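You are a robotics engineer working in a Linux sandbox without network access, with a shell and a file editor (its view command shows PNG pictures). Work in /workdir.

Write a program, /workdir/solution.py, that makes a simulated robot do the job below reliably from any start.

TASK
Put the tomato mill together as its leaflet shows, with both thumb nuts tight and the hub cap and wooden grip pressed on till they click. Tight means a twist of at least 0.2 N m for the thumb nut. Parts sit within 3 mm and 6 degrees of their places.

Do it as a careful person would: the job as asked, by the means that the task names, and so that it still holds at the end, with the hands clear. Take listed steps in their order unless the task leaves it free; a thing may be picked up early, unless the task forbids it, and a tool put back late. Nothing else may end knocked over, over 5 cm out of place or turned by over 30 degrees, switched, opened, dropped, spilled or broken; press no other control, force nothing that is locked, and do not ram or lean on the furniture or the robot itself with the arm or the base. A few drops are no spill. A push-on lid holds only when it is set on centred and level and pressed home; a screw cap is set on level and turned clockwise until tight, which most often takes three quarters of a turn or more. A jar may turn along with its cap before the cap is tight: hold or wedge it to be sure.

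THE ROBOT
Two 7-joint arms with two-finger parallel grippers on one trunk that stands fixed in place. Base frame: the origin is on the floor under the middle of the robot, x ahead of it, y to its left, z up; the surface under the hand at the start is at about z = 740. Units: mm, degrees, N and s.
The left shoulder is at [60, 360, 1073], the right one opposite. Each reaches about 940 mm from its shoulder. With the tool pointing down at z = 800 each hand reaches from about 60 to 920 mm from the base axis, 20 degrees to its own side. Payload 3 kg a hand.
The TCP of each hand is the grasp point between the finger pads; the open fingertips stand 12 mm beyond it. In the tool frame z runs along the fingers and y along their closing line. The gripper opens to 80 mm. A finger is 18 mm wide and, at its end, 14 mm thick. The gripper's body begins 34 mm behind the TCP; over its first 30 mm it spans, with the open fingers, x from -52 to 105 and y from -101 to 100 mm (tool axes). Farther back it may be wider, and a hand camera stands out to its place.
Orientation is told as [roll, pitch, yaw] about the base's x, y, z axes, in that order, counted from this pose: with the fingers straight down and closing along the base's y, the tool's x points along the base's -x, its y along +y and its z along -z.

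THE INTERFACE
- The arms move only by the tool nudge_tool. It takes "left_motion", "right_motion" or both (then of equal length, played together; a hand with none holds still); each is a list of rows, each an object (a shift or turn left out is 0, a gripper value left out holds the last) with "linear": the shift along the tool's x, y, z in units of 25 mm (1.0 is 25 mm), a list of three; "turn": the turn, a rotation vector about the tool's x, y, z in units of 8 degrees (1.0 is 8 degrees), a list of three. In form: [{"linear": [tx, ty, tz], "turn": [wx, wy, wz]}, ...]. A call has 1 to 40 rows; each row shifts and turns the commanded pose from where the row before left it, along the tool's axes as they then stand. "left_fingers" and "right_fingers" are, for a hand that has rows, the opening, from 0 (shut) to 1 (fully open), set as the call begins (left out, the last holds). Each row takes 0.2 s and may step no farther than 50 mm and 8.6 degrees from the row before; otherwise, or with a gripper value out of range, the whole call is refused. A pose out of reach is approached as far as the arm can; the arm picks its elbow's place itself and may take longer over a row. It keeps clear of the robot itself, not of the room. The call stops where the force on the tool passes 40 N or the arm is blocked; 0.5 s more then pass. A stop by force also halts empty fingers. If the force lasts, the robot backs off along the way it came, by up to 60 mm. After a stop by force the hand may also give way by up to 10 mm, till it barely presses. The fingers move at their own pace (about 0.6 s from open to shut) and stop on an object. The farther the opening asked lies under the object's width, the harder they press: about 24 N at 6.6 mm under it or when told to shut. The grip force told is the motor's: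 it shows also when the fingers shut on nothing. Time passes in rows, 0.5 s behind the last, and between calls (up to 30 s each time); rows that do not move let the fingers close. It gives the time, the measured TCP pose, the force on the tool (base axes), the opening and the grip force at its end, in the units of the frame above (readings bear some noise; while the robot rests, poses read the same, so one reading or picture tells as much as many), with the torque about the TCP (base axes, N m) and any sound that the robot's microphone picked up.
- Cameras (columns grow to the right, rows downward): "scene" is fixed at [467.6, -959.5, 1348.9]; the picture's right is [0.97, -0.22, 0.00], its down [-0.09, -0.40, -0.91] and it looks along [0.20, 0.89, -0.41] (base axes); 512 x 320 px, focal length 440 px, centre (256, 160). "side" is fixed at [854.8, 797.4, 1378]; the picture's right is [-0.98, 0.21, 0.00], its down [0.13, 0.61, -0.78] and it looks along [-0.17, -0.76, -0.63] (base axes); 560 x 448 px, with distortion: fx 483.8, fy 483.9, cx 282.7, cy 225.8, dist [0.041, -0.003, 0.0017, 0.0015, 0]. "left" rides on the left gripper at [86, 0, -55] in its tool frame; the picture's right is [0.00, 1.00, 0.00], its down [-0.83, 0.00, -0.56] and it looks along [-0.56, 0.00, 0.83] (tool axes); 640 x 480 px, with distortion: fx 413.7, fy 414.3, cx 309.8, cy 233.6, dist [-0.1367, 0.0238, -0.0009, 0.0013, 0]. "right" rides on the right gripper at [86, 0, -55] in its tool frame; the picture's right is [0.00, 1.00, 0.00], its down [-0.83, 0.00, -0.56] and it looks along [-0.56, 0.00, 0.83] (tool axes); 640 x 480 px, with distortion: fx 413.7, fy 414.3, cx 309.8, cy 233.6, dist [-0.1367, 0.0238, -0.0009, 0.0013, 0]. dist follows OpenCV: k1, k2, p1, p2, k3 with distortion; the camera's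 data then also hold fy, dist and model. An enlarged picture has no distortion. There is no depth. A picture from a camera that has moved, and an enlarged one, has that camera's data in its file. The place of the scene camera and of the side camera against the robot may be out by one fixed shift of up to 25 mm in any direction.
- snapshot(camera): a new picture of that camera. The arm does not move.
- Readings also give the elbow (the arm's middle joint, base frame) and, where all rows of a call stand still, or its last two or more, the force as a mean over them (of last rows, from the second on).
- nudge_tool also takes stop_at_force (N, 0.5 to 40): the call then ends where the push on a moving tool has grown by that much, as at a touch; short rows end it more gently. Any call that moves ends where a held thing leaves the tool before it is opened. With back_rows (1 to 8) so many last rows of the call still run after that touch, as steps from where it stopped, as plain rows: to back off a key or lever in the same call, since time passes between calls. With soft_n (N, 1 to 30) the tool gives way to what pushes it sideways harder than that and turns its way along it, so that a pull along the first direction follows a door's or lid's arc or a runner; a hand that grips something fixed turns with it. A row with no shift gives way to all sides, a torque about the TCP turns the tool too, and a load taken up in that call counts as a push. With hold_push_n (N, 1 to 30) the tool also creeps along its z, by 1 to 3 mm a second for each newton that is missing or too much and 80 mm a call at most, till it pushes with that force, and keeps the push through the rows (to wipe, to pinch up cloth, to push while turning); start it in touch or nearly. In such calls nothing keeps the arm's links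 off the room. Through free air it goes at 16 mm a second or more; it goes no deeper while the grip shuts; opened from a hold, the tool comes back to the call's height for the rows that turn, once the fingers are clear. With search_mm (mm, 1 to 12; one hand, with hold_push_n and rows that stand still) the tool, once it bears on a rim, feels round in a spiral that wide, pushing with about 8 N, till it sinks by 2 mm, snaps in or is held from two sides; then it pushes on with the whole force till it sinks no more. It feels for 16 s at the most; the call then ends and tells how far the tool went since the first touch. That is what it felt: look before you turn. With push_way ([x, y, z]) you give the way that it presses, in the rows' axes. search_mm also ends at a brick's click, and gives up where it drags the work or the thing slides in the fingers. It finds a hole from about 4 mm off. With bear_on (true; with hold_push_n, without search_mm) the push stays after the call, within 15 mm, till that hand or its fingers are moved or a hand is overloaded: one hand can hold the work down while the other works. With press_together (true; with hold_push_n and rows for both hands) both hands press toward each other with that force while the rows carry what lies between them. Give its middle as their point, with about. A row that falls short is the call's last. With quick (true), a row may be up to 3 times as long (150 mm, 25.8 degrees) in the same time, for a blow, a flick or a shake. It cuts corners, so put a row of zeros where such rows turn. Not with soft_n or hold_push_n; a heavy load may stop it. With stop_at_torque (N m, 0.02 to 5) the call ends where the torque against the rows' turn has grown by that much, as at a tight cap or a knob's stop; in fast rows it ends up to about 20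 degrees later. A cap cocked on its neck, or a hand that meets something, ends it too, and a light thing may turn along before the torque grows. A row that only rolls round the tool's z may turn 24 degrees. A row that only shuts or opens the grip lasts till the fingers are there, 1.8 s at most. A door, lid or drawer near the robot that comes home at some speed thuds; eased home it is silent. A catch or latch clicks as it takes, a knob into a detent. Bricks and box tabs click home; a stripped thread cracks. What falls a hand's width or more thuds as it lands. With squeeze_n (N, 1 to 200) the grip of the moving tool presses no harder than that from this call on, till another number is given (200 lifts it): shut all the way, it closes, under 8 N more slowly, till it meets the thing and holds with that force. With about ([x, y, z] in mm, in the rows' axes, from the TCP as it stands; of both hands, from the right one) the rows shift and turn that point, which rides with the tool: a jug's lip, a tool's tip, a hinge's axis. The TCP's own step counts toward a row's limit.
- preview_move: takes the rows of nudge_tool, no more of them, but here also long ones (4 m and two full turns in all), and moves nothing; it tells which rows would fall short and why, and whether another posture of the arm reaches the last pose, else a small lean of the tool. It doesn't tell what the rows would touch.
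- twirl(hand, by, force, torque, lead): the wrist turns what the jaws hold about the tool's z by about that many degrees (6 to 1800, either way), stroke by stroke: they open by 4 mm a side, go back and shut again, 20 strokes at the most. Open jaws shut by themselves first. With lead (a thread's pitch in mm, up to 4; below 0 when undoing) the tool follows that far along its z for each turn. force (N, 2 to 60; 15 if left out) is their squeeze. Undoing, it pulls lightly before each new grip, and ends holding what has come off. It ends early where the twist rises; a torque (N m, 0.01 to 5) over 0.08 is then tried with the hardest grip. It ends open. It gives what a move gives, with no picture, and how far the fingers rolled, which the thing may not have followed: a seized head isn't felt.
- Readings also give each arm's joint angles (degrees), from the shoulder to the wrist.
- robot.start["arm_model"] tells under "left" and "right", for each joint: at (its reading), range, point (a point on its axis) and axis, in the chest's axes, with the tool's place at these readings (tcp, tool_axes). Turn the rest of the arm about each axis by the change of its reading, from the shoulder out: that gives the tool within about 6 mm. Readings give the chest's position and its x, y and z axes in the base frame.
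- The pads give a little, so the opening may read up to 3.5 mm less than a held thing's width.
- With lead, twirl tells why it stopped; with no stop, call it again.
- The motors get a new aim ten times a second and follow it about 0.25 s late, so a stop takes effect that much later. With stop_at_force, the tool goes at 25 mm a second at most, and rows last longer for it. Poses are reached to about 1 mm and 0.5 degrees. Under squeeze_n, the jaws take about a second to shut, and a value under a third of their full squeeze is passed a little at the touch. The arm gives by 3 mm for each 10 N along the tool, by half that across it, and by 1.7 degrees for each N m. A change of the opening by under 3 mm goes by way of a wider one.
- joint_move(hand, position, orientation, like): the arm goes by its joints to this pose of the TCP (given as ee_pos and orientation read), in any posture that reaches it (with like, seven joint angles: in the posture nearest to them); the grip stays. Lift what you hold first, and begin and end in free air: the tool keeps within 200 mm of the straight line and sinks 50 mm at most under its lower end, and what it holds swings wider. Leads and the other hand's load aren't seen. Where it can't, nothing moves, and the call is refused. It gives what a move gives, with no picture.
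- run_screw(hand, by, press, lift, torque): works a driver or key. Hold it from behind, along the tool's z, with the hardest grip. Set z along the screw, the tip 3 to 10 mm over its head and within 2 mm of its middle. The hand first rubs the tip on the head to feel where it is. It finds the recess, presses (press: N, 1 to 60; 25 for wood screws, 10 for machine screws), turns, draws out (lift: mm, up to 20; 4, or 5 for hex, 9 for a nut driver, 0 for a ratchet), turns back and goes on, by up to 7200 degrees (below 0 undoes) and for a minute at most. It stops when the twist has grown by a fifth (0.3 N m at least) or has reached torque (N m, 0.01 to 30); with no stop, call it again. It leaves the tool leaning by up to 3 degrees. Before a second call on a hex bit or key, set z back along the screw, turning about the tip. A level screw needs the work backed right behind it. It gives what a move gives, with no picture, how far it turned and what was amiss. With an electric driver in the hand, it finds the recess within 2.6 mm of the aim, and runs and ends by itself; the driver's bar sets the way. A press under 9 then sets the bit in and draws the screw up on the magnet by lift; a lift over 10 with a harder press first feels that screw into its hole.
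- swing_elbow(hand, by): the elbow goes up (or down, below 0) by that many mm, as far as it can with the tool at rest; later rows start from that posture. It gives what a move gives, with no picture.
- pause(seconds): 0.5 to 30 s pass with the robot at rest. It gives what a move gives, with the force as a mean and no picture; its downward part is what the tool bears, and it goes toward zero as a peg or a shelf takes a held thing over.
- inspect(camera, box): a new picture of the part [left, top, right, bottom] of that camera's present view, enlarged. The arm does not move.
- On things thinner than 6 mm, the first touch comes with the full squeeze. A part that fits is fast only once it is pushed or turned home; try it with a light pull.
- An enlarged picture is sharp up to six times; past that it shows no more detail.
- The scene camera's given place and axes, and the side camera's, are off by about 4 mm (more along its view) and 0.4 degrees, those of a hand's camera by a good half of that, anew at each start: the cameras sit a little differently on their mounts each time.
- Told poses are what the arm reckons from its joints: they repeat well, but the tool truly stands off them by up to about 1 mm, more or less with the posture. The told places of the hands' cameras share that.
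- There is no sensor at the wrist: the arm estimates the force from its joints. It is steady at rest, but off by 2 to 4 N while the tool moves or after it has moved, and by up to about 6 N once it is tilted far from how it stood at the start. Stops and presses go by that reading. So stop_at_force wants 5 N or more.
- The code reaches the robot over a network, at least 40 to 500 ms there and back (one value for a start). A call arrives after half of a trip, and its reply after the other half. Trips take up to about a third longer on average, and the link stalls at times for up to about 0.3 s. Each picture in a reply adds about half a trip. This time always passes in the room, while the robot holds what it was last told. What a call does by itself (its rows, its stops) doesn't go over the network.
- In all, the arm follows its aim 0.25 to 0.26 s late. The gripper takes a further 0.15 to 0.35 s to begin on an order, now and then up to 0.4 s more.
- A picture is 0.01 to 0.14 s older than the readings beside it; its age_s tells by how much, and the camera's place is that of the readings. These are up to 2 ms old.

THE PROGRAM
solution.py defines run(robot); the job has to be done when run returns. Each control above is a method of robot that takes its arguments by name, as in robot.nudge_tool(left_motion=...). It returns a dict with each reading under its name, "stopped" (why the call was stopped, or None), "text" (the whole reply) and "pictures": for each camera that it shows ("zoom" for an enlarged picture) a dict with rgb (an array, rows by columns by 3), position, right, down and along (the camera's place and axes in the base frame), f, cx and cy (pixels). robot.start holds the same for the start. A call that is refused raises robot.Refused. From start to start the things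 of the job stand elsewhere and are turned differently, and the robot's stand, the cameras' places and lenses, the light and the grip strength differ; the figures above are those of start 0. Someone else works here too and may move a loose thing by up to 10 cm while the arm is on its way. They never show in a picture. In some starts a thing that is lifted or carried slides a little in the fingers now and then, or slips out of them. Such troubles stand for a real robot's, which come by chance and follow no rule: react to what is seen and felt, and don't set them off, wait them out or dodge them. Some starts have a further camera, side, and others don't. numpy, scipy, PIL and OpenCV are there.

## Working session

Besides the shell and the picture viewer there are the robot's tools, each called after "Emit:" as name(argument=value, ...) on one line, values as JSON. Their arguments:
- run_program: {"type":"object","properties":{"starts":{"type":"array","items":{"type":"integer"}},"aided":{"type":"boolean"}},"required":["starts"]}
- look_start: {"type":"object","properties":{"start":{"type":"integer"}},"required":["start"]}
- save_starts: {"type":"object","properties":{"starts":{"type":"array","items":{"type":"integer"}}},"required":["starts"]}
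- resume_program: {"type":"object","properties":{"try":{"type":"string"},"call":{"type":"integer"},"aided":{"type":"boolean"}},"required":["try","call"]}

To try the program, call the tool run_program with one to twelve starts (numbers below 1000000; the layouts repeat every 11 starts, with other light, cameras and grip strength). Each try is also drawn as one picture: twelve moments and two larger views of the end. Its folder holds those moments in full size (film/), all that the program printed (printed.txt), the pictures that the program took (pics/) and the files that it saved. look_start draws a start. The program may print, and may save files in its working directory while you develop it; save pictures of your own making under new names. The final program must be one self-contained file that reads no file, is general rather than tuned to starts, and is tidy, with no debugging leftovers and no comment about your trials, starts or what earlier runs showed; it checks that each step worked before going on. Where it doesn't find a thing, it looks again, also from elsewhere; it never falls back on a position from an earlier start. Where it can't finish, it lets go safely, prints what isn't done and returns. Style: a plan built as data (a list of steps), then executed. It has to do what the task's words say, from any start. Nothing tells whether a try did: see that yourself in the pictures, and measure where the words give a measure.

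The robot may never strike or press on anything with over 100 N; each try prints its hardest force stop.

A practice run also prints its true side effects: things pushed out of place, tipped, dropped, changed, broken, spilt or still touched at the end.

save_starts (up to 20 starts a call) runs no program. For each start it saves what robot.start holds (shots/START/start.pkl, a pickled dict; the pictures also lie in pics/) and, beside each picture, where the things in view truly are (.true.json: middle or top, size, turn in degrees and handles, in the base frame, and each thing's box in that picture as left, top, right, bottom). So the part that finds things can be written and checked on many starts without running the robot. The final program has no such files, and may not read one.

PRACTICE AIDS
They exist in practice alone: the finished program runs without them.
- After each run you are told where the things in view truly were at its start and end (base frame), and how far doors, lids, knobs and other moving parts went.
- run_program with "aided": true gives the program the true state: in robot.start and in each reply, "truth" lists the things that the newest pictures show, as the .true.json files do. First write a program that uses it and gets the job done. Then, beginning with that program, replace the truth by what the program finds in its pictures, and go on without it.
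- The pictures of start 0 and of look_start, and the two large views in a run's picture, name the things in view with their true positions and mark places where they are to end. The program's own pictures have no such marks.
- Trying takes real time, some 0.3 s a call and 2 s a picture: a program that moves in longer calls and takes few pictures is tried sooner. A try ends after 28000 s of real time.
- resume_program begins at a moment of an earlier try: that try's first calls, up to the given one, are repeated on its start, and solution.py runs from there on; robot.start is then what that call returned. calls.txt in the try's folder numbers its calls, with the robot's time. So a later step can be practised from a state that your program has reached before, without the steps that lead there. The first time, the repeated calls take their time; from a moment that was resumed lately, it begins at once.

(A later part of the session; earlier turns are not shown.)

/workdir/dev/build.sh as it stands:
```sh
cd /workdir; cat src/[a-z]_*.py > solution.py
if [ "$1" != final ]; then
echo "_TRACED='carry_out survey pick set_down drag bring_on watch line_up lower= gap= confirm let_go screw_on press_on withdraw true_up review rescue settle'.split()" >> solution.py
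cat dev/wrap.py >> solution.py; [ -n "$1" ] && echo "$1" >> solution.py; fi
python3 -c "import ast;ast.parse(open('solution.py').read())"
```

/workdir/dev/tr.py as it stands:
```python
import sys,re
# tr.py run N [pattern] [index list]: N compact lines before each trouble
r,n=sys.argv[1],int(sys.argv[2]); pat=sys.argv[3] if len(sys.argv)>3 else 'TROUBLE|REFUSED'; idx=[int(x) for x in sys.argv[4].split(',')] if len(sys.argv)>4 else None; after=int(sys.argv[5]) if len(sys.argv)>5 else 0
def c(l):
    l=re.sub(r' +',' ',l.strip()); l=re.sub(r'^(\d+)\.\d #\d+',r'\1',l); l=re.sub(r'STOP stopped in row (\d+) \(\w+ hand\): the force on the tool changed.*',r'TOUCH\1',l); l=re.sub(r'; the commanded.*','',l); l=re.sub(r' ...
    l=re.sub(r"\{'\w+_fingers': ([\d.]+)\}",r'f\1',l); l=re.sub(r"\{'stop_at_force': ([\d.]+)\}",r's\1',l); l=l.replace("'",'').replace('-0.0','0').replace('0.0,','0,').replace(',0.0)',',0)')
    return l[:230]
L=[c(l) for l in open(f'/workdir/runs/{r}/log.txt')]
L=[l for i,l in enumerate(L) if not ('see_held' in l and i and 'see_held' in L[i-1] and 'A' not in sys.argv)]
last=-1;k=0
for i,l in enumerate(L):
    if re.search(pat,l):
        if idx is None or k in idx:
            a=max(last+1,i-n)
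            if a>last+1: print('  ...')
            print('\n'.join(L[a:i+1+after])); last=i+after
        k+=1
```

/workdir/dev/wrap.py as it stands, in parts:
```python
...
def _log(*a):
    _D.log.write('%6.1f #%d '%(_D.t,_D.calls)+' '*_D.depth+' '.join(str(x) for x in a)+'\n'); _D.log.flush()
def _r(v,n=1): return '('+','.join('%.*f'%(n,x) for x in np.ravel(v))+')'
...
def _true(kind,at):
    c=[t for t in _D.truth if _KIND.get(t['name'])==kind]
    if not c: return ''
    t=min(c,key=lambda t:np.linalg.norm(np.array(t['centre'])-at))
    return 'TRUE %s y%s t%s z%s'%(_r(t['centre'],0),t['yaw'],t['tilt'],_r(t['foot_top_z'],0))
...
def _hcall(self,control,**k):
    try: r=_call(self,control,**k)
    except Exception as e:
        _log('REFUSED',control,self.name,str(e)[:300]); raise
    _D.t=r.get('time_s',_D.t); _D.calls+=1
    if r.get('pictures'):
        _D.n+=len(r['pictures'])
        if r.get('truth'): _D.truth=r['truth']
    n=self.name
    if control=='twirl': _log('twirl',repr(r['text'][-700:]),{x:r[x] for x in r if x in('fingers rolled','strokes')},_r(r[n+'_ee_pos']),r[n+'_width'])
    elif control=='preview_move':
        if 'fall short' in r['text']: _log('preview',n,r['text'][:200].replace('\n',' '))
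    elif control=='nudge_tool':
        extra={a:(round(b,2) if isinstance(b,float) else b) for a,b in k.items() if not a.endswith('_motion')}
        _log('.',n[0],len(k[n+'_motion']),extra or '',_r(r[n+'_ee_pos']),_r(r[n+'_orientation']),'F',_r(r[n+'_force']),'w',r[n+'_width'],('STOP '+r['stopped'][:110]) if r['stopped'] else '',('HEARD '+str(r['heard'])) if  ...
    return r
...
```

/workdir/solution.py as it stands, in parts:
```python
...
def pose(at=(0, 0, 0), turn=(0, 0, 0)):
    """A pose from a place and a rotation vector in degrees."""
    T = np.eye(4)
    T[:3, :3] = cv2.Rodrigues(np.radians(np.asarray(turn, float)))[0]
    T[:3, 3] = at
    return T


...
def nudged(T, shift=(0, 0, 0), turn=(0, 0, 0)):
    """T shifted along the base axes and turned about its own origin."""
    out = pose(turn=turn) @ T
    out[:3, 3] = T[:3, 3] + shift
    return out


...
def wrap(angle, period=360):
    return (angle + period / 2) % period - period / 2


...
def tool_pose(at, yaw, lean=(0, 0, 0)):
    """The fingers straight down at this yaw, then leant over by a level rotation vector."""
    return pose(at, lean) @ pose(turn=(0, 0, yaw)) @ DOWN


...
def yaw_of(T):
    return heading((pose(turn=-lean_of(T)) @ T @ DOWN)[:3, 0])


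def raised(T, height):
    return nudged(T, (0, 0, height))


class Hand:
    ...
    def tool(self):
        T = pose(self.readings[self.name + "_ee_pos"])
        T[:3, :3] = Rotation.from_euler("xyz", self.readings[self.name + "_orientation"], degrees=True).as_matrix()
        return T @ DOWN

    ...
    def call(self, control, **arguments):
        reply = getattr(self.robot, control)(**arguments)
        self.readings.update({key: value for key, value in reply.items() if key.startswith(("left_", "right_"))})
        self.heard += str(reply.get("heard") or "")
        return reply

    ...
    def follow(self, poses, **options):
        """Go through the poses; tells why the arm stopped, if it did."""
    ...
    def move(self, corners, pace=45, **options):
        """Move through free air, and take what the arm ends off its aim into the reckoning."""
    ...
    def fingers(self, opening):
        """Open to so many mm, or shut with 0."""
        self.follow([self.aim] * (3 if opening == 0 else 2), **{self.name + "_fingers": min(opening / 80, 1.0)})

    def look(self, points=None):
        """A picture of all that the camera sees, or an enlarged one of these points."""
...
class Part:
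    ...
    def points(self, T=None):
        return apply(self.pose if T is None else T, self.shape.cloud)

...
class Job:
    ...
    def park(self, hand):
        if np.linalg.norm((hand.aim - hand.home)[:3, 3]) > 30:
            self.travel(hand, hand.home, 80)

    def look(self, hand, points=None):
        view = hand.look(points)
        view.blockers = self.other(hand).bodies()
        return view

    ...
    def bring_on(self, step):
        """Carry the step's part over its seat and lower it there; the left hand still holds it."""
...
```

```bash
cd /workdir && cat runs/016_start0/printed.txt | cut -c1-500 | head -60; grep -n "twirl" -B12 -A12 runs/016_start0/solution.py | sed -n 1,70p; cat runs/018_start2/calls.txt | sed -n 380,395p
```

```text
grip [628.3, 67.8, 755.5] [0.0, 0.0, 0.0] [-3.0, 1.1, 1.9] [-0.08, -0.41, -0.02] 26.3  []
fine [817.6 197.  935. ] [817.9, 197.1, 935.0] [0.0, 0.0, 0.0] [-1.8, -0.1, 0.3] [0.11, -0.23, -0.03] 26.3  []
STOP [817.8, 197.3, 924.9] [0.0, 0.0, 0.0] [-2.0, -1.3, 2.4] [0.17, -0.28, -0.01] 26.3 stopped in row 7 (left hand): the force on the tool changed by as much as was asked; the c []
twirl 87 [816.9, 196.9, 921.2] [-0.7, 0.2, 149.6] [-2.1, -0.5, 0.5] [0.03, -0.36, 0.0] 41.6  []
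    ['fingers rolled: 1110.0', 'strokes: 7']
  TRUE [('thumb nut', [817.0, 197.0, 913.0], -65.0, 0, [906.0, 920.0]), ('thumb nut', [709.0, 14.0, 747.0], -19.0, 0, [740.0, 754.0])]
twirl 150 [816.5, 197.4, 918.3] [-0.2, 0.5, 149.2] [-1.3, 1.0, 0.8] [-0.04, -0.29, -0.04] 41.2  []
    ['fingers rolled: 900.0', 'strokes: 6']
  TRUE [('thumb nut', [817.0, 197.0, 909.0], 113.0, 0, [902.0, 916.0]), ('thumb nut', [709.0, 14.0, 747.0], -19.0, 0, [740.0, 754.0])]
drift [156.5 -74.3 -30.3]
grip [772.1, -79.8, 813.8] [-0.1, 0.0, 6.8] [0.0, -2.8, -0.2] [0.34, -0.05, 0.02] 13.7  []
grip [772.1, -79.8, 813.8] [-0.1, 0.0, 6.8] [0.3, -2.5, 0.3] [0.34, 0.01, -0.04] 39.8  []
grip [772.0, -80.3, 814.3] [0.1, 0.2, 97.0] [-0.2, -1.5, -1.8] [0.05, -0.07, -0.01] 13.7  []
grip [772.0, -80.3, 814.3] [0.1, 0.2, 97.0] [-0.4, -2.0, -2.1] [0.09, -0.15, 0.0] 39.8  []
  TRUE [('paddle spindle', [769.0, -77.0, 791.0], -83.0, 0, [740.0, 842.0])]
grip [876.7, -149.5, 767.3] [0.1, 25.0, -166.0] [1.0, -2.5, -1.0] [0.23, 0.18, 0.18] 23.8  []
STOP [641.1, -180.0, 767.2] [0.1, 25.1, -166.1] [-1.3, -1.7, -0.7] [0.04, -0.14, 0.34] 23.8 stopped in row 6 (right hand): the force on the tool changed by as much as was asked; the  []
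grip [641.1, -179.9, 767.3] [0.1, 25.1, -166.0] [-0.4, -1.9, -1.0] [-0.1, -0.13, 0.35] 49.7  []
drift [ 2.  -0.5  0.2]
grip [638.9, -180.0, 773.2] [0.2, 0.0, 0.3] [-0.7, -2.1, -1.5] [0.19, -0.16, -0.09] 23.9  []
fine [686.5 -99.6 805. ] [685.8, -99.1, 805.9] [0.1, 0.1, 90.0] [-0.9, -1.9, -0.1] [0.33, -0.24, 0.09] 23.9  []
STOP [685.8, -99.8, 785.2] [0.2, 0.1, 90.0] [1.1, -1.0, 0.2] [-0.03, 0.26, 0.12] 23.9 stopped in row 16 (right hand): the force on the tool changed by as much as was asked; the [('heard', 'snap')]
    ["right joints allow a turn about the tool's z of: [210.0, -170.0]", 'heard: snap', "stopped in row 16 (right hand): the force on the tool changed by as much as was asked; the commanded pose now lies on the row's line, as far along as the tool got"]
STOP [686.3, -99.7, 785.1] [0.2, 0.1, 90.0] [0.6, -1.3, 0.1] [-0.02, 0.05, 0.04] 23.9 stopped in row 6 (right hand): the force on the tool changed by as much as was asked; the  []
press 10 [686.3, -99.7, 785.1] [0.2, 0.1, 90.0] [0.6, -1.3, 0.1] [-0.02, 0.05, 0.04] 23.9 stopped in row 6 (right hand): the force on the tool changed by as much as was asked; the  []
    ["right joints allow a turn about the tool's z of: [210.0, -170.0]", "stopped in row 6 (right hand): the force on the tool changed by as much as was asked; the commanded pose now lies on the row's line, as far along as the tool got"]
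STOP [686.7, -98.8, 783.4] [-0.2, -0.1, 90.0] [-0.5, -1.6, -0.5] [0.14, -0.17, 0.09] 23.9 stopped in row 9 (right hand): the force on the tool changed by as much as was asked; the  []
press 20 [686.7, -98.8, 783.4] [-0.2, -0.1, 90.0] [-0.5, -1.6, -0.5] [0.14, -0.17, 0.09] 23.9 stopped in row 9 (right hand): the force on the tool changed by as much as was asked; the  []
    ["right joints allow a turn about the tool's z of: [210.0, -170.0]", "stopped in row 9 (right hand): the force on the tool changed by as much as was asked; the commanded pose now lies on the row's line, as far along as the tool got"]
press 30 [686.9, -98.7, 782.9] [-0.5, -0.2, 90.1] [-5.7, -4.2, 19.1] [0.23, -0.11, 0.02] 24.1  []
    ["right joints allow a turn about the tool's z of: [210.0, -170.0]"]
grip [687.2, -98.9, 782.6] [-0.5, -0.2, 90.1] [-0.6, -2.3, -0.3] [0.24, 0.03, 0.03] 40.1  []
  TRUE [('wooden grip', [687.0, -98.0, 770.0], 0.0, 0, [752.0, 788.0])]
  TRUE [('crank arm', [673.0, -77.0, 754.0], -56.0, 0, [740.0, 768.0])]
grip [658.6, -59.7, 756.5] [0.0, 0.2, -55.8] [0.4, -3.0, 0.4] [0.26, 0.1, 0.0] 24.5  []
fine [772. -80. 863.] [771.3, -79.9, 863.4] [-0.1, 0.0, -82.7] [-0.8, -2.5, -2.0] [0.36, -0.08, 0.03] 24.5  []
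STOP [771.8, -79.5, 858.0] [-0.1, 0.0, -82.7] [-0.2, -2.2, -1.0] [0.21, -0.13, -0.01] 24.5 stopped in row 6 (right hand): the force on the tool changed by as much as was asked; the  []
path [771.7, -79.7, 855.5] [-0.1, 0.0, -82.7] [-1.9, -2.4, -2.7] [0.23, -0.37, 0.01] 24.5  []
STOP [771.5, -79.0, 848.6] [-0.1, -0.1, -82.8] [0.0, -1.7, 0.7] [0.04, -0.1, 0.07] 24.5 stopped in row 7 (right hand): the force on the tool changed by as much as was asked; the  []
path [771.2, -79.2, 847.8] [0.0, -0.1, -82.7] [-1.4, -2.5, 2.8] [0.24, -0.16, -0.09] 24.5  []
STOP [771.1, -79.1, 846.4] [-0.1, 0.0, -82.7] [-1.1, -1.7, -1.9] [0.17, -0.16, -0.07] 24.5 stopped in row 4 (right hand): the force on the tool changed by as much as was asked; the  []
path [770.9, -80.0, 844.1] [-0.1, -0.2, -82.8] [-0.7, -1.3, -1.4] [-0.04, -0.2, 0.01] 24.5  []
STOP [770.8, -78.7, 843.5] [-0.1, -0.1, -82.7] [-1.4, -2.4, -1.2] [0.19, -0.04, -0.09] 24.5 stopped in row 4 (right hand): the force on the tool changed by as much as was asked; the  []
path [771.5, -80.2, 842.0] [0.0, -0.1, -82.7] [1.5, -2.3, 2.4] [0.15, 0.1, 0.09] 24.3  []
grip [771.3, -80.0, 840.6] [0.0, -0.1, -82.7] [-0.9, -1.7, -1.2] [0.26, -0.09, -0.11] 40.3  []
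  TRUE [('wooden grip', [783.0, -130.0, 847.0], -21.0, 11, [826.0, 868.0])]
  TRUE [('crank arm', [777.0, -103.0, 836.0], -77.0, 11, [815.0, 856.0])]
  TRUE [('paddle spindle', [769.0, -76.0, 791.0], -77.0, 0, [740.0, 843.0])]
grip [718.3, -162.3, 755.4] [0.2, 0.0, 0.1] [-0.2, -3.1, 1.6] [0.33, 0.0, 0.13] 19.8  []
fine [772. -80. 862.] [771.7, -78.7, 862.0] [0.0, 0.0, -59.6] [0.1, -2.2, -1.9] [0.19, 0.03, 0.18] 19.8  []
STOP [772.1, -78.4, 851.0] [0.0, 0.0, -59.6] [-2.1, -2.0, 0.1] [0.07, -0.35, 0.02] 19.8 stopped in row 12 (right hand): the force on the tool changed by as much as was asked; the []
    ["right joints allow a turn about the tool's z of: [40.0, -310.0]", "stopped in row 12 (right hand): the force on the tool changed by as much as was asked; the commanded pose now lies on the row's line, as far along as the tool got"]
STOP [772.1, -78.5, 849.8] [0.0, 0.0, -59.6] [0.1, -1.9, -1.5] [0.01, -0.07, -0.01] 20.0 stopped in row 6 (right hand): the force on the tool changed by as much as was asked; the  [('heard', 'snap')]
press 10 [772.1, -78.5, 849.8] [0.0, 0.0, -59.6] [0.1, -1.9, -1.5] [0.01, -0.07, -0.01] 20.0 stopped in row 6 (right hand): the force on the tool changed by as much as was asked; the  [('heard', 'snap')]
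    ["right joints allow a turn about the tool's z of: [40.0, -310.0]", 'heard: snap', "stopped in row 6 (right hand): the force on the tool changed by as much as was asked; the commanded pose now lies on the row's line, as far along as the tool got"]
STOP [772.5, -78.3, 849.5] [0.1, 0.0, -59.6] [0.5, -2.1, 1.7] [0.34, -0.06, 0.04] 20.0 stopped in row 10 (right hand): the force on the tool changed by as much as was asked; the []
press 20 [772.5, -78.3, 849.5] [0.1, 0.0, -59.6] [0.5, -2.1, 1.7] [0.34, -0.06, 0.04] 20.0 stopped in row 10 (right hand): the force on the tool changed by as much as was asked; the []
    ["right joints allow a turn about the tool's z of: [40.0, -310.0]", "stopped in row 10 (right hand): the force on the tool changed by as much as was asked; the commanded pose now lies on the row's line, as far along as the tool got"]
press 30 [772.7, -78.4, 849.5] [0.3, -0.1, -59.6] [-5.8, -3.1, 21.1] [-0.08, -0.02, 0.09] 20.0  []
    ["right joints allow a turn about the tool's z of: [40.0, -310.0]"]
121-def extra(r): print('   ',[l for l in r['text'].split('\n') if not l.startswith(('left_','right_','chest','time'))][:6])
122-def press(a,h,p,R):
123-    for f in (10,20,30):
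124-        a.go(h,np.array(p)-[0,0,12],R,step=1.5,stop_at_force=f); show(a,h,'press %d'%f); extra(a.last)
125-        if 'click' in a.last['text']: return
126-def run(robot):
127-    a=Arm(robot); L='left'; Rr='right'
128-    R=lean(0,0,0); p=np.array([817.6,197,0])
129-    pick(a,L,[628,68,755],R,50,pic=False)
130-    carry(a,L,p,R,950,[660,197]); fine(a,L,at(p,935),R); shot(a,L,at(p,918),70)
131-    insert(a,L,at(p,924),R)
132-    for k in range(4):
133:        a.last=robot.twirl(hand=L,by=1800,force=15,torque=0.3,lead=1.25); show(a,L,'twirl %.0f'%a.last['time_s']); extra(a.last); tell(robot,'thumb nut')
134-        if a.last['fingers rolled']<1000: break
135-    a.cmd[L]=a.pose(L); a.go(L,a.cmd[L][0]+[0,0,40],a.cmd[L][1]); shot(a,L,at(p,905),70); a.go(L,[600,300,1000],R)
136-    s=[772,-80]
137-    for y in (7,97):
138-        R=lean(y,0,0); a.go(Rr,at(s,900),R,0.5); a.go(Rr,at(s,814),R,step=15); grip(a,Rr,0); grip(a,Rr,0.5); a.go(Rr,at(s,900),R)
139-    T=tell(robot,'paddle spindle')
140-    R=lean(0,0,0); a.go(Rr,[700,-150,950],lean(100,0,0))
141-    R=lean(194,25,14); pick(a,Rr,[876,-149,767],R,50,900,pic=False); put(a,Rr,[640,-180,767],R,50,850)
142-    a.go(Rr,[640,-180,950],lean(100,0,0)); R=lean(0,0,0)
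143-    pin=at([672,-78],0)+26*u(-56); hub=at([672,-78],0)-22*u(-56)
144-    pick(a,Rr,[640,-180,772],R,50,900,pic=False); R=lean(90,0,0); a.go(Rr,at(a.cmd[Rr][0],830),R); a.go(Rr,at(pin,830),R,step=20); fine(a,Rr,at(pin,805),R); shot(a,Rr,at(pin,775),70)
145-    a.go(Rr,at(pin,770),R,step=1.5,stop_at_force=6); extra(a.last); press(a,Rr,at(pin,784),R); grip(a,Rr,0.5); a.go(Rr,at(pin,830),R); shot(a,Rr,at(pin,765),90)
380 718.3 s nudge_tool
381 718.5 s inspect
382 718.9 s inspect
383 720.9 s nudge_tool
384 723.7 s nudge_tool
385 724.7 s nudge_tool
386 790.9 s twirl
387 854.4 s twirl
388 922.9 s twirl
389 992.4 s twirl
390 1057.7 s twirl
391 1059.5 s nudge_tool
392 1059.8 s inspect
393 1067.2 s nudge_tool
394 1067.5 s snapshot
395 1069.4 s nudge_tool
```

```bash
cd /workdir && python3 - <<'E'
s=open('dev/wrap.py').read()
s=s.replace("""if control=='twirl': _log('twirl',repr(r['text'][-700:]),{x:r[x] for x in r if x in('fingers rolled','strokes')},_r(r[n+'_ee_pos']),r[n+'_width'])""",
"""if control=='twirl': _log('twirl',{a:b for a,b in k.items() if a!='hand'},[l for l in r['text'].split('\\n') if not l.startswith(('left_','right_','chest','time'))],_r(r[n+'_ee_pos']),r[n+'_width'],'T',_r(r[n+'_torque'],2),'STOP',r['stopped'])""")
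s=s.replace("""'F',_r(r[n+'_force']),'w',""","""'F',_r(r[n+'_force']),('T'+_r(r[n+'_torque'],2)) if 'stop_at_torque' in k else '','w',""")
s=s.replace("""if 'fall short' in r['text']: _log('preview',n,r['text'][:200].replace('\\n',' '))""","""if 'fall short' in r['text']: _log('preview',n,r['text'][:260].replace('\\n',' '))""")
open('dev/wrap.py','w').write(s)
E
cat > dev/x1.py <<'E'
PLAN=[PLAN[0],PLAN[9]]
TRIES=2
def _screw(self,step):
    hand=self.left
    self.bring_on(step)
    part,hand.held=hand.held,None
    part.pose=hand.tool@hand.grasp
    hand.fingers(part.width+8)
    self.park(self.right)
    hand.move([tool_pose(part.pose[:3,3]+15*Z,yaw_of(hand.aim))],3)
    def tell():
        self.look(hand,part.points()); _log(_true('nut',hand.tool[:3,3]))
    for f in (15,15,15,30):
        r=hand.call('twirl',hand=hand.name,by=1800,force=f,torque=0.3,lead=1.25); hand.aim=hand.tool
        tell()
    _log(r['text']); _log(list(r))
    for tq in (0.15,0.25,0.35):
        hand.move([tool_pose(hand.aim[:3,3],60)],8)
        hand.fingers(0)
        r=hand.follow([nudged(hand.aim,turn=(0,0,-4*i)) for i in range(1,25)],stop_at_torque=tq); hand.aim=hand.tool
        hand.fingers(40); tell()
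    hand.move([raised(hand.aim,45)],10)
Job.screw_on=_screw
E
sh dev/build.sh "$(cat dev/x1.py)"; tail -5 solution.py
```

```text
        hand.fingers(0)
        r=hand.follow([nudged(hand.aim,turn=(0,0,-4*i)) for i in range(1,25)],stop_at_torque=tq); hand.aim=hand.tool
        hand.fingers(40); tell()
    hand.move([raised(hand.aim,45)],10)
Job.screw_on=_screw
```

Emit:
run_program(starts=[2], aided=true)

```text
start 2: the program ran to its end; ended at 381 s after 91 calls; force stops 0; side effects: none; picture: runs/019_start2/film.png
truly, at the start (base frame, mm): mill stand middle [812.0, 108.0, 828.0], turned -92.0 degrees; catch cup middle [707.0, 293.0, 766.0], turned -86.0 degrees; mill bowl middle [848.0, 329.0, 765.0], turned -82.0 degrees; sieve disc middle [890.0, -61.0, 750.0], turned -65.0 degrees; paddle spindle middle [778.0, -58.0, 791.0], turned -77.0 degrees; steel spring middle [813.0, -141.0, 760.0], turned -94.0 degrees; bridge bar middle [684.0, 114.0, 746.0], turned -90.0 degrees; spacer sleeve middle [582.0, 158.0, 751.0], turned -112.0 degrees; spacer sleeve middle [638.0, 131.0, 751.0], turned -107.0 degrees; crank arm middle [695.0, -45.0, 754.0], turned -109.0 degrees; thumb nut middle [627.0, 81.0, 747.0], turned -5.0 degrees; thumb nut middle [599.0, 16.0, 747.0], turned -23.0 degrees; hub cap middle [686.0, -118.0, 747.0], turned -97.0 degrees; wooden grip middle [872.0, -173.0, 758.0], turned -89.0 degrees; drying rod middle [810.0, -249.0, 758.0], turned -90.0 degrees; drying rod middle [810.0, -222.0, 758.0], turned -90.0 degrees
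truly, at the end (base frame, mm): mill stand middle [768.0, 113.0, 828.0], turned -90.0 degrees; catch cup middle [707.0, 293.0, 766.0], turned -86.0 degrees; mill bowl middle [848.0, 329.0, 765.0], turned -82.0 degrees; sieve disc middle [890.0, -61.0, 750.0], turned -65.0 degrees; paddle spindle middle [778.0, -58.0, 791.0], turned -77.0 degrees; steel spring middle [813.0, -141.0, 760.0], turned -94.0 degrees; bridge bar middle [621.0, -124.0, 746.0], turned -89.0 degrees; spacer sleeve middle [582.0, 158.0, 751.0], turned -112.0 degrees; spacer sleeve middle [638.0, 131.0, 751.0], turned -107.0 degrees; crank arm middle [695.0, -45.0, 754.0], turned -109.0 degrees; thumb nut middle [627.0, 81.0, 747.0], turned -5.0 degrees; thumb nut middle [769.0, 35.0, 909.0], turned -24.0 degrees; hub cap middle [686.0, -118.0, 747.0], turned -97.0 degrees; wooden grip middle [872.0, -173.0, 758.0], turned -89.0 degrees; notched rail middle [650.0, -530.0, 751.0], turned -90.0 degrees
The mill is put together.
sim time 381, calls 91, cpu 30
```

```bash
cd /workdir && grep -n -A60 "twirl" runs/019_start2/log.txt | cut -c1-600 | grep -v "^[0-9]*-\(left\|right\|chest\)" | head -50
```

```text
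111: 206.4 #67  twirl {'by': 1800, 'force': 15, 'torque': 0.3, 'lead': 1.25} ['fingers rolled: 1080.0', 'strokes: 7'] (768.5,35.9,919.6) 40.9 T (0.05,0.29,0.12) STOP None
112- 206.4 #68  TRUE (769,36,913) y-30.0 t0 z(906,920)
113: 270.0 #69  twirl {'by': 1800, 'force': 15, 'torque': 0.3, 'lead': 1.25} ['fingers rolled: 900.0', 'strokes: 6'] (769.3,35.2,916.8) 40.9 T (-0.02,0.16,0.05) STOP None
114- 270.0 #70  TRUE (769,36,909) y150.0 t0 z(902,916)
115: 310.4 #71  twirl {'by': 1800, 'force': 15, 'torque': 0.3, 'lead': 1.25} ['fingers rolled: 289.0', 'strokes: 4', 'stopped: the twist at the wrist rose to the torque asked for'] (769.5,35.5,916.5) 40.6 T (0.00,0.09,0.00) STOP the twist at the wrist rose to the torque asked for
116- 310.4 #72  TRUE (769,36,909) y-24.0 t0 z(902,916)
117: 351.5 #73  twirl {'by': 1800, 'force': 30, 'torque': 0.3, 'lead': 1.25} ['fingers rolled: 326.0', 'strokes: 4', 'stopped: the twist at the wrist rose to the torque asked for'] (769.0,35.0,916.9) 40.6 T (0.02,0.27,0.17) STOP the twist at the wrist rose to the torque asked for
118- 351.5 #74  TRUE (769,35,909) y-24.0 t0 z(902,916)
119- 351.5 #74  time_s: 351.5
140-fingers rolled: 326.0
141-strokes: 4
142-stopped: the twist at the wrist rose to the torque asked for
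143- 351.5 #74  ['stopped', 'text', 'time_s', 'left_ee_pos', 'left_orientation', 'left_force', 'left_mean force', 'left_torque', 'left_width', 'left_gripper_force', 'left_joint angles', 'left_elbow', 'right_ee_pos', 'right_orientation', 'right_force', 'right_mean force', 'right_torque', 'right_width', 'right_gripper_force', 'right_joint angles', 'right_elbow', 'chest position', 'chest axes', 'fingers rolled', 'strokes', 'truth', 'pictures']
144- 356.3 #75  . l 17  (769.2,35.1,917.1) (0.1,0.1,60.1) F (0.4,-0.4,-0.8)  w 40.6  
145- 358.1 #76  . l 3 {'left_fingers': 0.0} (769.2,35.0,917.0) (0.1,0.1,60.0) F (0.6,-0.7,-0.7)  w 26.1  
146- 359.7 #77  . l 24 {'stop_at_torque': 0.15} (769.3,35.1,917.0) (0.0,0.1,51.1) F (0.4,0.0,-0.3) T(0.10,0.13,0.15) w 25.7 STOP stopped in row 3 (left hand): the torque grew by the amount asked; the commanded pose is now the measured one 
147- 361.1 #78  . l 2 {'left_fingers': 0.5} (769.3,35.1,917.0) (0.0,0.1,51.3) F (0.5,-0.3,-0.4)  w 39.6  
148- 361.1 #79  TRUE (769,35,909) y-24.0 t0 z(902,916)
149- 362.7 #80  . l 2  (768.7,34.5,917.0) (0.0,0.1,60.4) F (1.4,-1.1,0.2)  w 39.6  
150- 364.4 #81  . l 3 {'left_fingers': 0.0} (769.2,35.1,917.1) (0.0,0.1,60.3) F (1.2,-1.2,0.1)  w 26.1  
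151- 365.9 #82  . l 24 {'stop_at_torque': 0.25} (769.4,35.2,917.1) (0.0,0.0,51.5) F (1.6,-0.2,-0.3) T(0.18,0.21,0.13) w 25.7 STOP stopped in row 4 (left hand): the torque grew by the amount asked; the commanded pose is now the measured one 
152- 367.5 #83  . l 2 {'left_fingers': 0.5} (769.4,35.1,917.1) (0.0,0.0,51.5) F (1.1,-0.3,-0.1)  w 39.6  
153- 367.5 #84  TRUE (769,35,909) y-24.0 t0 z(902,916)
154- 369.2 #85  . l 2  (768.9,34.8,917.2) (0.0,0.0,60.3) F (2.2,-1.0,0.2)  w 39.6  
155- 371.0 #86  . l 3 {'left_fingers': 0.0} (769.1,34.9,917.4) (0.0,0.0,60.1) F (2.6,-1.2,0.4)  w 26.1  
156- 372.6 #87  . l 24 {'stop_at_torque': 0.35} (769.2,35.0,917.4) (0.0,0.0,50.3) F (0.8,0.8,-0.2) T(0.11,0.17,0.17) w 25.7 STOP stopped in row 4 (left hand): the torque grew by the amount asked; the commanded pose is now the measured one 
157- 374.2 #88  . l 2 {'left_fingers': 0.5} (769.2,34.9,917.4) (0.0,0.0,50.3) F (0.8,0.4,-0.3)  w 39.6  
158- 374.2 #89  TRUE (769,35,909) y-24.0 t0 z(902,916)
159- 377.2 #90  . l 5  (769.4,34.8,961.9) (0.0,0.0,50.3) F (1.1,-0.4,-1.0)  w 39.6  
160- 381.1 #91 . l 13 {'left_fingers': 1.0} (459.6,340.3,1102.2) (-0.2,-0.2,-0.2) F (0.4,-0.8,0.2)  w 79.9  
```

```bash
cd /workdir && python3 dev/tr.py 018_start2 14 "twirl" 0 0 | cut -c1-200; grep twirl runs/018_start2/log.txt | sed -E "s/.*left_torque: (\[[^]]*\]).*left_joint angles: (\[[^]]*\]).*\{(.*)/\1 \2 \3/"; python3 dev/tr.py 018_start2 0 twirl 4 12 | cut -c1-200 | tail -12; echo; grep twirl runs/018_start7/log.txt | sed -E "s/.*left_torque: (\[[^]]*\]).*left_joint angles: (\[[^]]*\]).*\{(.*)/\1 \2 \3/"
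```

```text
  ...
718 . l 7 s6 (772.1,35.4,925.1) (0.1,1.8,-41.7) F (0.5,0.8,-0.2) w 26.1 TOUCH7
718 < lower (-0.3)
718 > line_up nut
718 fit409 see_held nut [l103] e0.86 c0.71 s0.85 d (0.1,-0.1,0) (-1.1,-1.2,0) mid (771.8,35.5,915.5) y3.3 t1.0 TRUE (771,36,916) y-20.0 t0 z(909,923)
718 fit412 views_of stand+ [l103] e0.67 c0.45 s0.00 d (0.1,-0.4,-0.2) (0,0,0.2) mid (767.2,113.4,827.8) y-87.0 t1.8 TRUE (768,114,828) y-88.0 t0 z(740,916)
718 fit413 views_of stand~ [l103] e0.00 c0.12 s0.19 d (0,0,0) (0,0,0) mid (767.2,113.4,827.9) y-87.0 t3.1 TRUE (768,114,828) y-88.0 t0 z(740,916)
718 fit414 views_of stand+ [r104] e0.59 c0.84 s0.01 d (1.5,-0.7,-0.3) (0,0,0) mid (768.8,112.6,827.5) y-87.0 t3.1 TRUE (768,114,828) y-88.0 t0 z(740,916)
718 fit415 views_of stand~ [r104] e0.00 c0.32 s0.11 d (0,0,0) (0,0,0) mid (767.2,113.4,827.9) y-87.0 t3.1 TRUE (768,114,828) y-88.0 t0 z(740,916)
718 fit416 line_up nut [l103, r104] e0.60 c0.70 s0.85 d (0.7,-0.7,-0.7) (-0.4,-0.4,0) mid (772.5,34.9,914.8) y3.3 t1.5 TRUE (771,36,916) y-20.0 t0 z(909,923)
718 > gap nut
718 < gap (-0.6,1.6)
720 . l 2 f0.43 (772.2,35.4,925.1) (-0.4,1.8,-41.7) F (0.5,0.6,-0.6) w 34.0
723 . r 10 f1.0 (459.4,-340.1,1103.8) (0,-0.2,-0.1) F (1.6,1.3,0.6) w 79.5
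724 . l 1 (771.5,35.4,923.5) (-0.3,-0.1,-41.7) F (0.5,0.2,-0.9) w 34.0
790 twirl eft_force: [1.6, -0.6, -0.2]\nleft_mean force: [1.28, -0.65, -0.29]\nleft_torque: [0.22, 0.12, 0.16]\nleft_width: 40.9\nleft_gripper_force: 0.2\nleft_joint angles: [6.8, 59.2, 33.3, 56.0, -2
[0.22, 0.12, 0.16] [6.8, 59.2, 33.3, 56.0, -29.8, 71.8, -197.1] 'fingers rolled': 1090.0, 'strokes': 7} (770.8,35.9,919.0) 40.9
[0.15, 0.04, 0.41] [7.5, 58.8, 31.4, 56.5, -27.5, 70.9, -188.3] 'fingers rolled': 890.0, 'strokes': 6} (770.7,36.1,915.3) 40.9
[0.09, 0.14, 0.2] [7.7, 58.6, 31.2, 56.3, -27.4, 71.4, -189.0] 'fingers rolled': 900.0, 'strokes': 6} (769.1,35.7,916.7) 40.6
[0.14, 0.13, 0.09] [7.9, 58.5, 31.2, 56.4, -27.5, 71.4, -189.1] 'fingers rolled': 900.0, 'strokes': 6} (769.3,34.8,918.6) 41.6
[0.05, -0.02, 0.15] [7.5, 58.2, 31.6, 57.2, -27.8, 70.8, -189.3] 'fingers rolled': 900.0, 'strokes': 6} (768.8,33.6,919.1) 41.6
1059 . l 5 (768.9,33.7,964.2) (0.1,0.5,135.5) F (0.7,-0.2,-0.5) w 41.6
1059 > confirm nut nut
1059 fit417 views_of stand+ [l105] e0.36 c0.72 s0.01 d (-3.4,-0.8,0.1) (0,0,-0.1) mid (763.8,112.6,827.9) y-87.1 t3.1 TRUE (767,113,828) y-90.0 t0 z(740,916)
1059 fit418 views_of stand~ [l105] e0.58 c0.00 s0.06 d (-1.4,-1.3,0) (0,0,-0.2) mid (762.5,111.3,827.6) y-87.4 t5.4 TRUE (767,113,828) y-90.0 t0 z(740,916)
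1059 fit419 confirm nut [l105] e0.62 c0.63 s0.84 d (-1.7,2.0,1.9) (-1.1,-1.7,0) mid (769.4,37.9,910.6) y3.2 t3.7 TRUE (767,35,909) y-46.0 t0 z(902,916)
1059 fit420 confirm nut [l105] e0.56 c0.59 s0.85 d (-0.7,0.3,-0.1) (-0.7,-0.9,0) mid (770.5,36.1,913.6) y3.2 t3.3 TRUE (767,35,909) y-46.0 t0 z(902,916)
1059 fit421 confirm nut [l105] e0.56 c0.59 s0.87 d (0.7,-1.2,-1.5) (0.1,0,0) mid (772.0,34.6,917.2) y3.2 t3.1 TRUE (767,35,909) y-46.0 t0 z(902,916)
1059 fit422 confirm nut [l105] e0.40 c0.47 s0.86 d (-0.4,-0.3,0.4) (-0.6,-0.6,0) mid (770.8,35.5,924.2) y3.2 t3.2 TRUE (767,35,909) y-46.0 t0 z(902,916)
1059 > gap nut
1059 < gap (2.3,2.7)
1059 > carry_out nut
1059 > screw_on nut

[-0.12, 0.14, 0.01] [4.6, 57.2, 34.2, 60.2, -30.3, 69.8, -193.1] 'fingers rolled': 1090.0, 'strokes': 7} (768.6,45.0,920.0) 41.4
[-0.07, 0.43, -0.03] [5.2, 57.5, 33.3, 59.6, -29.2, 69.8, -194.0] 'fingers rolled': 900.0, 'strokes': 6} (769.1,44.8,916.9) 41.4
[0.1, 0.35, -0.03] [7.8, 56.1, 28.2, 60.1, -24.8, 68.7, -162.4] 'fingers rolled': 327.0, 'strokes': 4} (769.0,44.9,916.0) 41.8
[-0.16, 0.41, -0.06] [17.1, 39.9, 1.7, 76.9, -1.1, 63.1, 22.0] 'fingers rolled': 0.0, 'strokes': 0} (756.8,128.6,956.2) 0.0
```

```bash
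cd /workdir && cat runs/018_start7/printed.txt | head -20; python3 dev/tr.py 018_start7 22 "TROUBLE" 1 0 | cut -c1-190 | grep -v "fit.*views_of"; echo; cat runs/018_start1/printed.txt | head; cat runs/018_start5/printed.txt | head
```

```text
nut: the mill can't be seen where last found
nut: the left hand didn't get where it was sent (out of reach)
nut: the left hand didn't get where it was sent (out of reach)
Traceback (most recent call last):
  File "solution.py", line 1788, in run
    try: _run(robot)
         ~~~~^^^^^^^
  File "solution.py", line 1710, in run
    job.finish()
    ~~~~~~~~~~^^
  File "solution.py", line 1704, in finish
    self.park(hand)
    ~~~~~~~~~^^^^^^
  File "solution.py", line 1265, in park
    self.travel(hand, hand.home, 80)
    ~~~~~~~~~~~^^^^^^^^^^^^^^^^^^^^^
  File "solution.py", line 1260, in travel
    hand.move(poses[:1])
    ~~~~~~~~~^^^^^^^^^^^
  File "solution.py", line 739, in move
  ...
855 > lower nut
857 . l 9 s6 (755.9,128.9,956.6) (0.2,0.1,3.1) F (1.6,0.6,0.8) w 25.9
857 < lower (-1.8)
857 > line_up nut
857 fit455 see_held nut [l113] e0.91 c0.83 s0.47 d (0.1,0,-0.1) (0,0,0) mid (756.9,129.0,947.8) y18.1 t0.9 TRUE (756,128,948) y25.0 t1 z(941,955)
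857 fit462 line_up nut [l113] e0.92 c0.83 s0.27 d (0.2,0,-0.4) (0,0.7,0) mid (757.2,129.0,947.5) y18.1 t0.4 TRUE (756,128,948) y25.0 t1 z(941,955)
857 > gap nut
857 < gap (-79.3,2.6)
859 . l 2 f0.43 (755.9,128.9,956.4) (0.2,0.1,3.1) F (1.7,0.5,1.5) w 34.9
862 . r 12 f1.0 (459.6,-339.8,1104.0) (0,-0.1,0.1) F (1.9,0.1,0.2) w 79.9
863 . l 1 (756.8,128.8,956.3) (0.2,0.1,3.1) F (2.4,-0.2,0.6) w 34.9
867 twirl ft_mean force: [2.01, -0.37, 0.62]\nleft_torque: [-0.16, 0.41, 06]\nleft_width: 0.0\nleft_gripper_force: 10.5\nleft_joint angles: [17.1, 39.9, 1.7, 76.9, -1.1, 63.1, 22.0]\nleft_el
869 . l 5 (756.7,128.8,1001.4) (-0.2,-0.1,3.1) F (1.8,-0.7,1.1) w 0.0
869 > confirm nut nut
869 TROUBLE the mill cant be seen where last found
869 > survey
872 . l 7 (755.4,128.8,1186.4) (-0.2,-0.1,3.1) F (1.2,0,1.3) w 0.0
872 TROUBLE the left hand didnt get where it was sent (out of reach)

bowl: the bowl can't be seen where last found
spindle: the right hand didn't get where it was sent (out of reach)
spindle: the spindle can't be seen where last found
nut: the right hand didn't get where it was sent (out of reach)
nut: the right hand didn't get where it was sent (out of reach)
nut: the right hand didn't get where it was sent (out of reach)
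Not done: nut, nut, crank, cap, grip
sim time 877, calls 491, cpu 84
bowl: the bowl can't be seen where last found
sieve: the sieve slipped out of the fingers
bridge: the mill can't be seen where last found
bridge: the bridge slipped out of the fingers
bridge: the left hand didn't get where it was sent (stopped in row 2 (left hand): the held thing left the tool; the commanded pose is now the measured one)
Not done: bridge, nut, nut, crank, cap, grip
sim time 841, calls 421, cpu 106
```

```bash
cd /workdir && python3 dev/tr.py 018_start4 0 "> bring_on bowl" 0 75 | grep -v "views_of\|look_round\|> gap\|> line_up" | cut -c1-170 | tail -42 | head -30
```

```text
242 . r 1 (745.7,-24.3,994.7) (0.1,-40.1,74.7) F (1.6,0.6,-1.0) w 79.6
242 fit115 see_held bowl [l35] e0.52 c0.89 s0.78 d (0.9,0.1,-3.5) (-0.2,1.0,-0.1) mid (789.0,126.9,905.8) y82.6 t1.2 TRUE (789,126,903) y-95.0 t2 z(875,930)
242 fit122 line_up bowl [l35, r36] e0.50 c0.87 s0.76 d (1.0,-1.7,-1.4) (-0.5,-0.1,-0.2) mid (789.9,125.5,904.4) y82.4 t1.3 TRUE (789,126,903) y-95.0 t2 z(875,930)
242 < gap (63.1,3.4)
245 . l 1 (726.6,117.1,927.7) (25.9,1.3,-82.8) F (-0.9,0.7,-3.2) w 2.4
246 . l 2 (726.9,117.5,923.9) (25.8,1.3,-82.8) F (-0.8,1.2,-1.9) w 2.4
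246 > lower bowl
248 . l 30 s6 (726.9,118.2,921.1) (26.5,1.4,-82.9) F (-2.0,1.7,0.5) w 2.5 TOUCH5
252 . l 17 (726.7,117.3,920.7) (26.3,1.4,-82.3) F (-0.1,0.4,1.2) w 2.5
254 . l 27 s6 (726.7,117.6,919.2) (26.9,1.4,-82.1) F (-1.1,0.6,2.3) w 2.5 TOUCH5
258 . l 17 (725.5,117.6,915.0) (26.3,1.9,-83.2) F (-5.8,2.2,1.4) w 2.9
261 . l 27 s6 (726.2,118.6,902.7) (26.9,2.4,-83.3) F (-4.3,0.3,3.0) w 4.0 TOUCH11
265 . l 17 (725.3,118.0,900.3) (26.6,1.9,-83.1) F (-6.7,0,2.3) w 4.5
267 . l 18 s6 (725.3,117.9,899.8) (27.0,1.9,-83.1) F (-6.2,1.5,3.2) w 4.6 TOUCH5
271 . l 17 (725.4,117.7,897.1) (26.7,1.7,-82.9) F (-8.2,0.1,2.4) w 5.0
273 . l 17 s6 (725.0,117.5,898.7) (26.9,1.8,-83.1) F (-6.8,2.3,1.3) w 4.6 TOUCH4
277 . l 17 (725.1,117.5,897.6) (26.7,1.5,-82.8) F (-3.5,0.5,3.0) w 5.0
279 . l 16 s6 (724.8,117.6,898.2) (26.9,1.6,-83.0) F (-7.2,0.5,1.7) w 4.6 TOUCH4
279 < lower (31.0)
279 fit123 see_held bowl [l37] e0.19 c0.86 s0.76 d (-0.5,-0.2,1.5) (0.7,-0.9,-0.3) mid (783.9,126.6,878.1) y82.2 t2.6 TRUE (788,127,889) y-94.0 t16 z(840,937)
279 fit130 line_up bowl [l37, r38] e0.19 c0.86 s0.77 d (-0.1,0,2.1) (-0.2,-0.2,-0.2) mid (784.6,127.2,878.8) y82.2 t1.5 TRUE (788,127,889) y-94.0 t16 z(840,937)
279 < gap (35.6,3.4)
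282 . l 2 s12 (724.6,117.3,900.2) (26.4,1.7,-82.8) F (-8.2,-1.2,-0.1) w 4.5
283 . l 1 (726.9,117.3,900.4) (25.9,1.1,-82.7) F (-10,1.6,1.1) w 4.6
283 > lower bowl
285 . l 19 s6 (725.7,117.5,898.3) (26.4,1.0,-83.0) F (-8.3,3.1,2.3) w 5.0 TOUCH5
289 . l 17 (727.0,117.8,896.6) (25.8,1.0,-82.8) F (-11.4,3.1,5.7) w 5.5
291 . l 17 s6 (726.0,117.7,896.7) (26.1,0.7,-82.8) F (-9.5,4.6,3.6) w 5.4 TOUCH5
295 . l 17 (727.2,117.5,895.2) (26.0,0.8,-82.8) F (-11.3,4.8,6.4) w 5.7
296 . l 16 s6 (726.1,117.5,896.6) (26.0,0.8,-82.9) F (-7.3,1.3,3.9) w 5.4 TOUCH3
```

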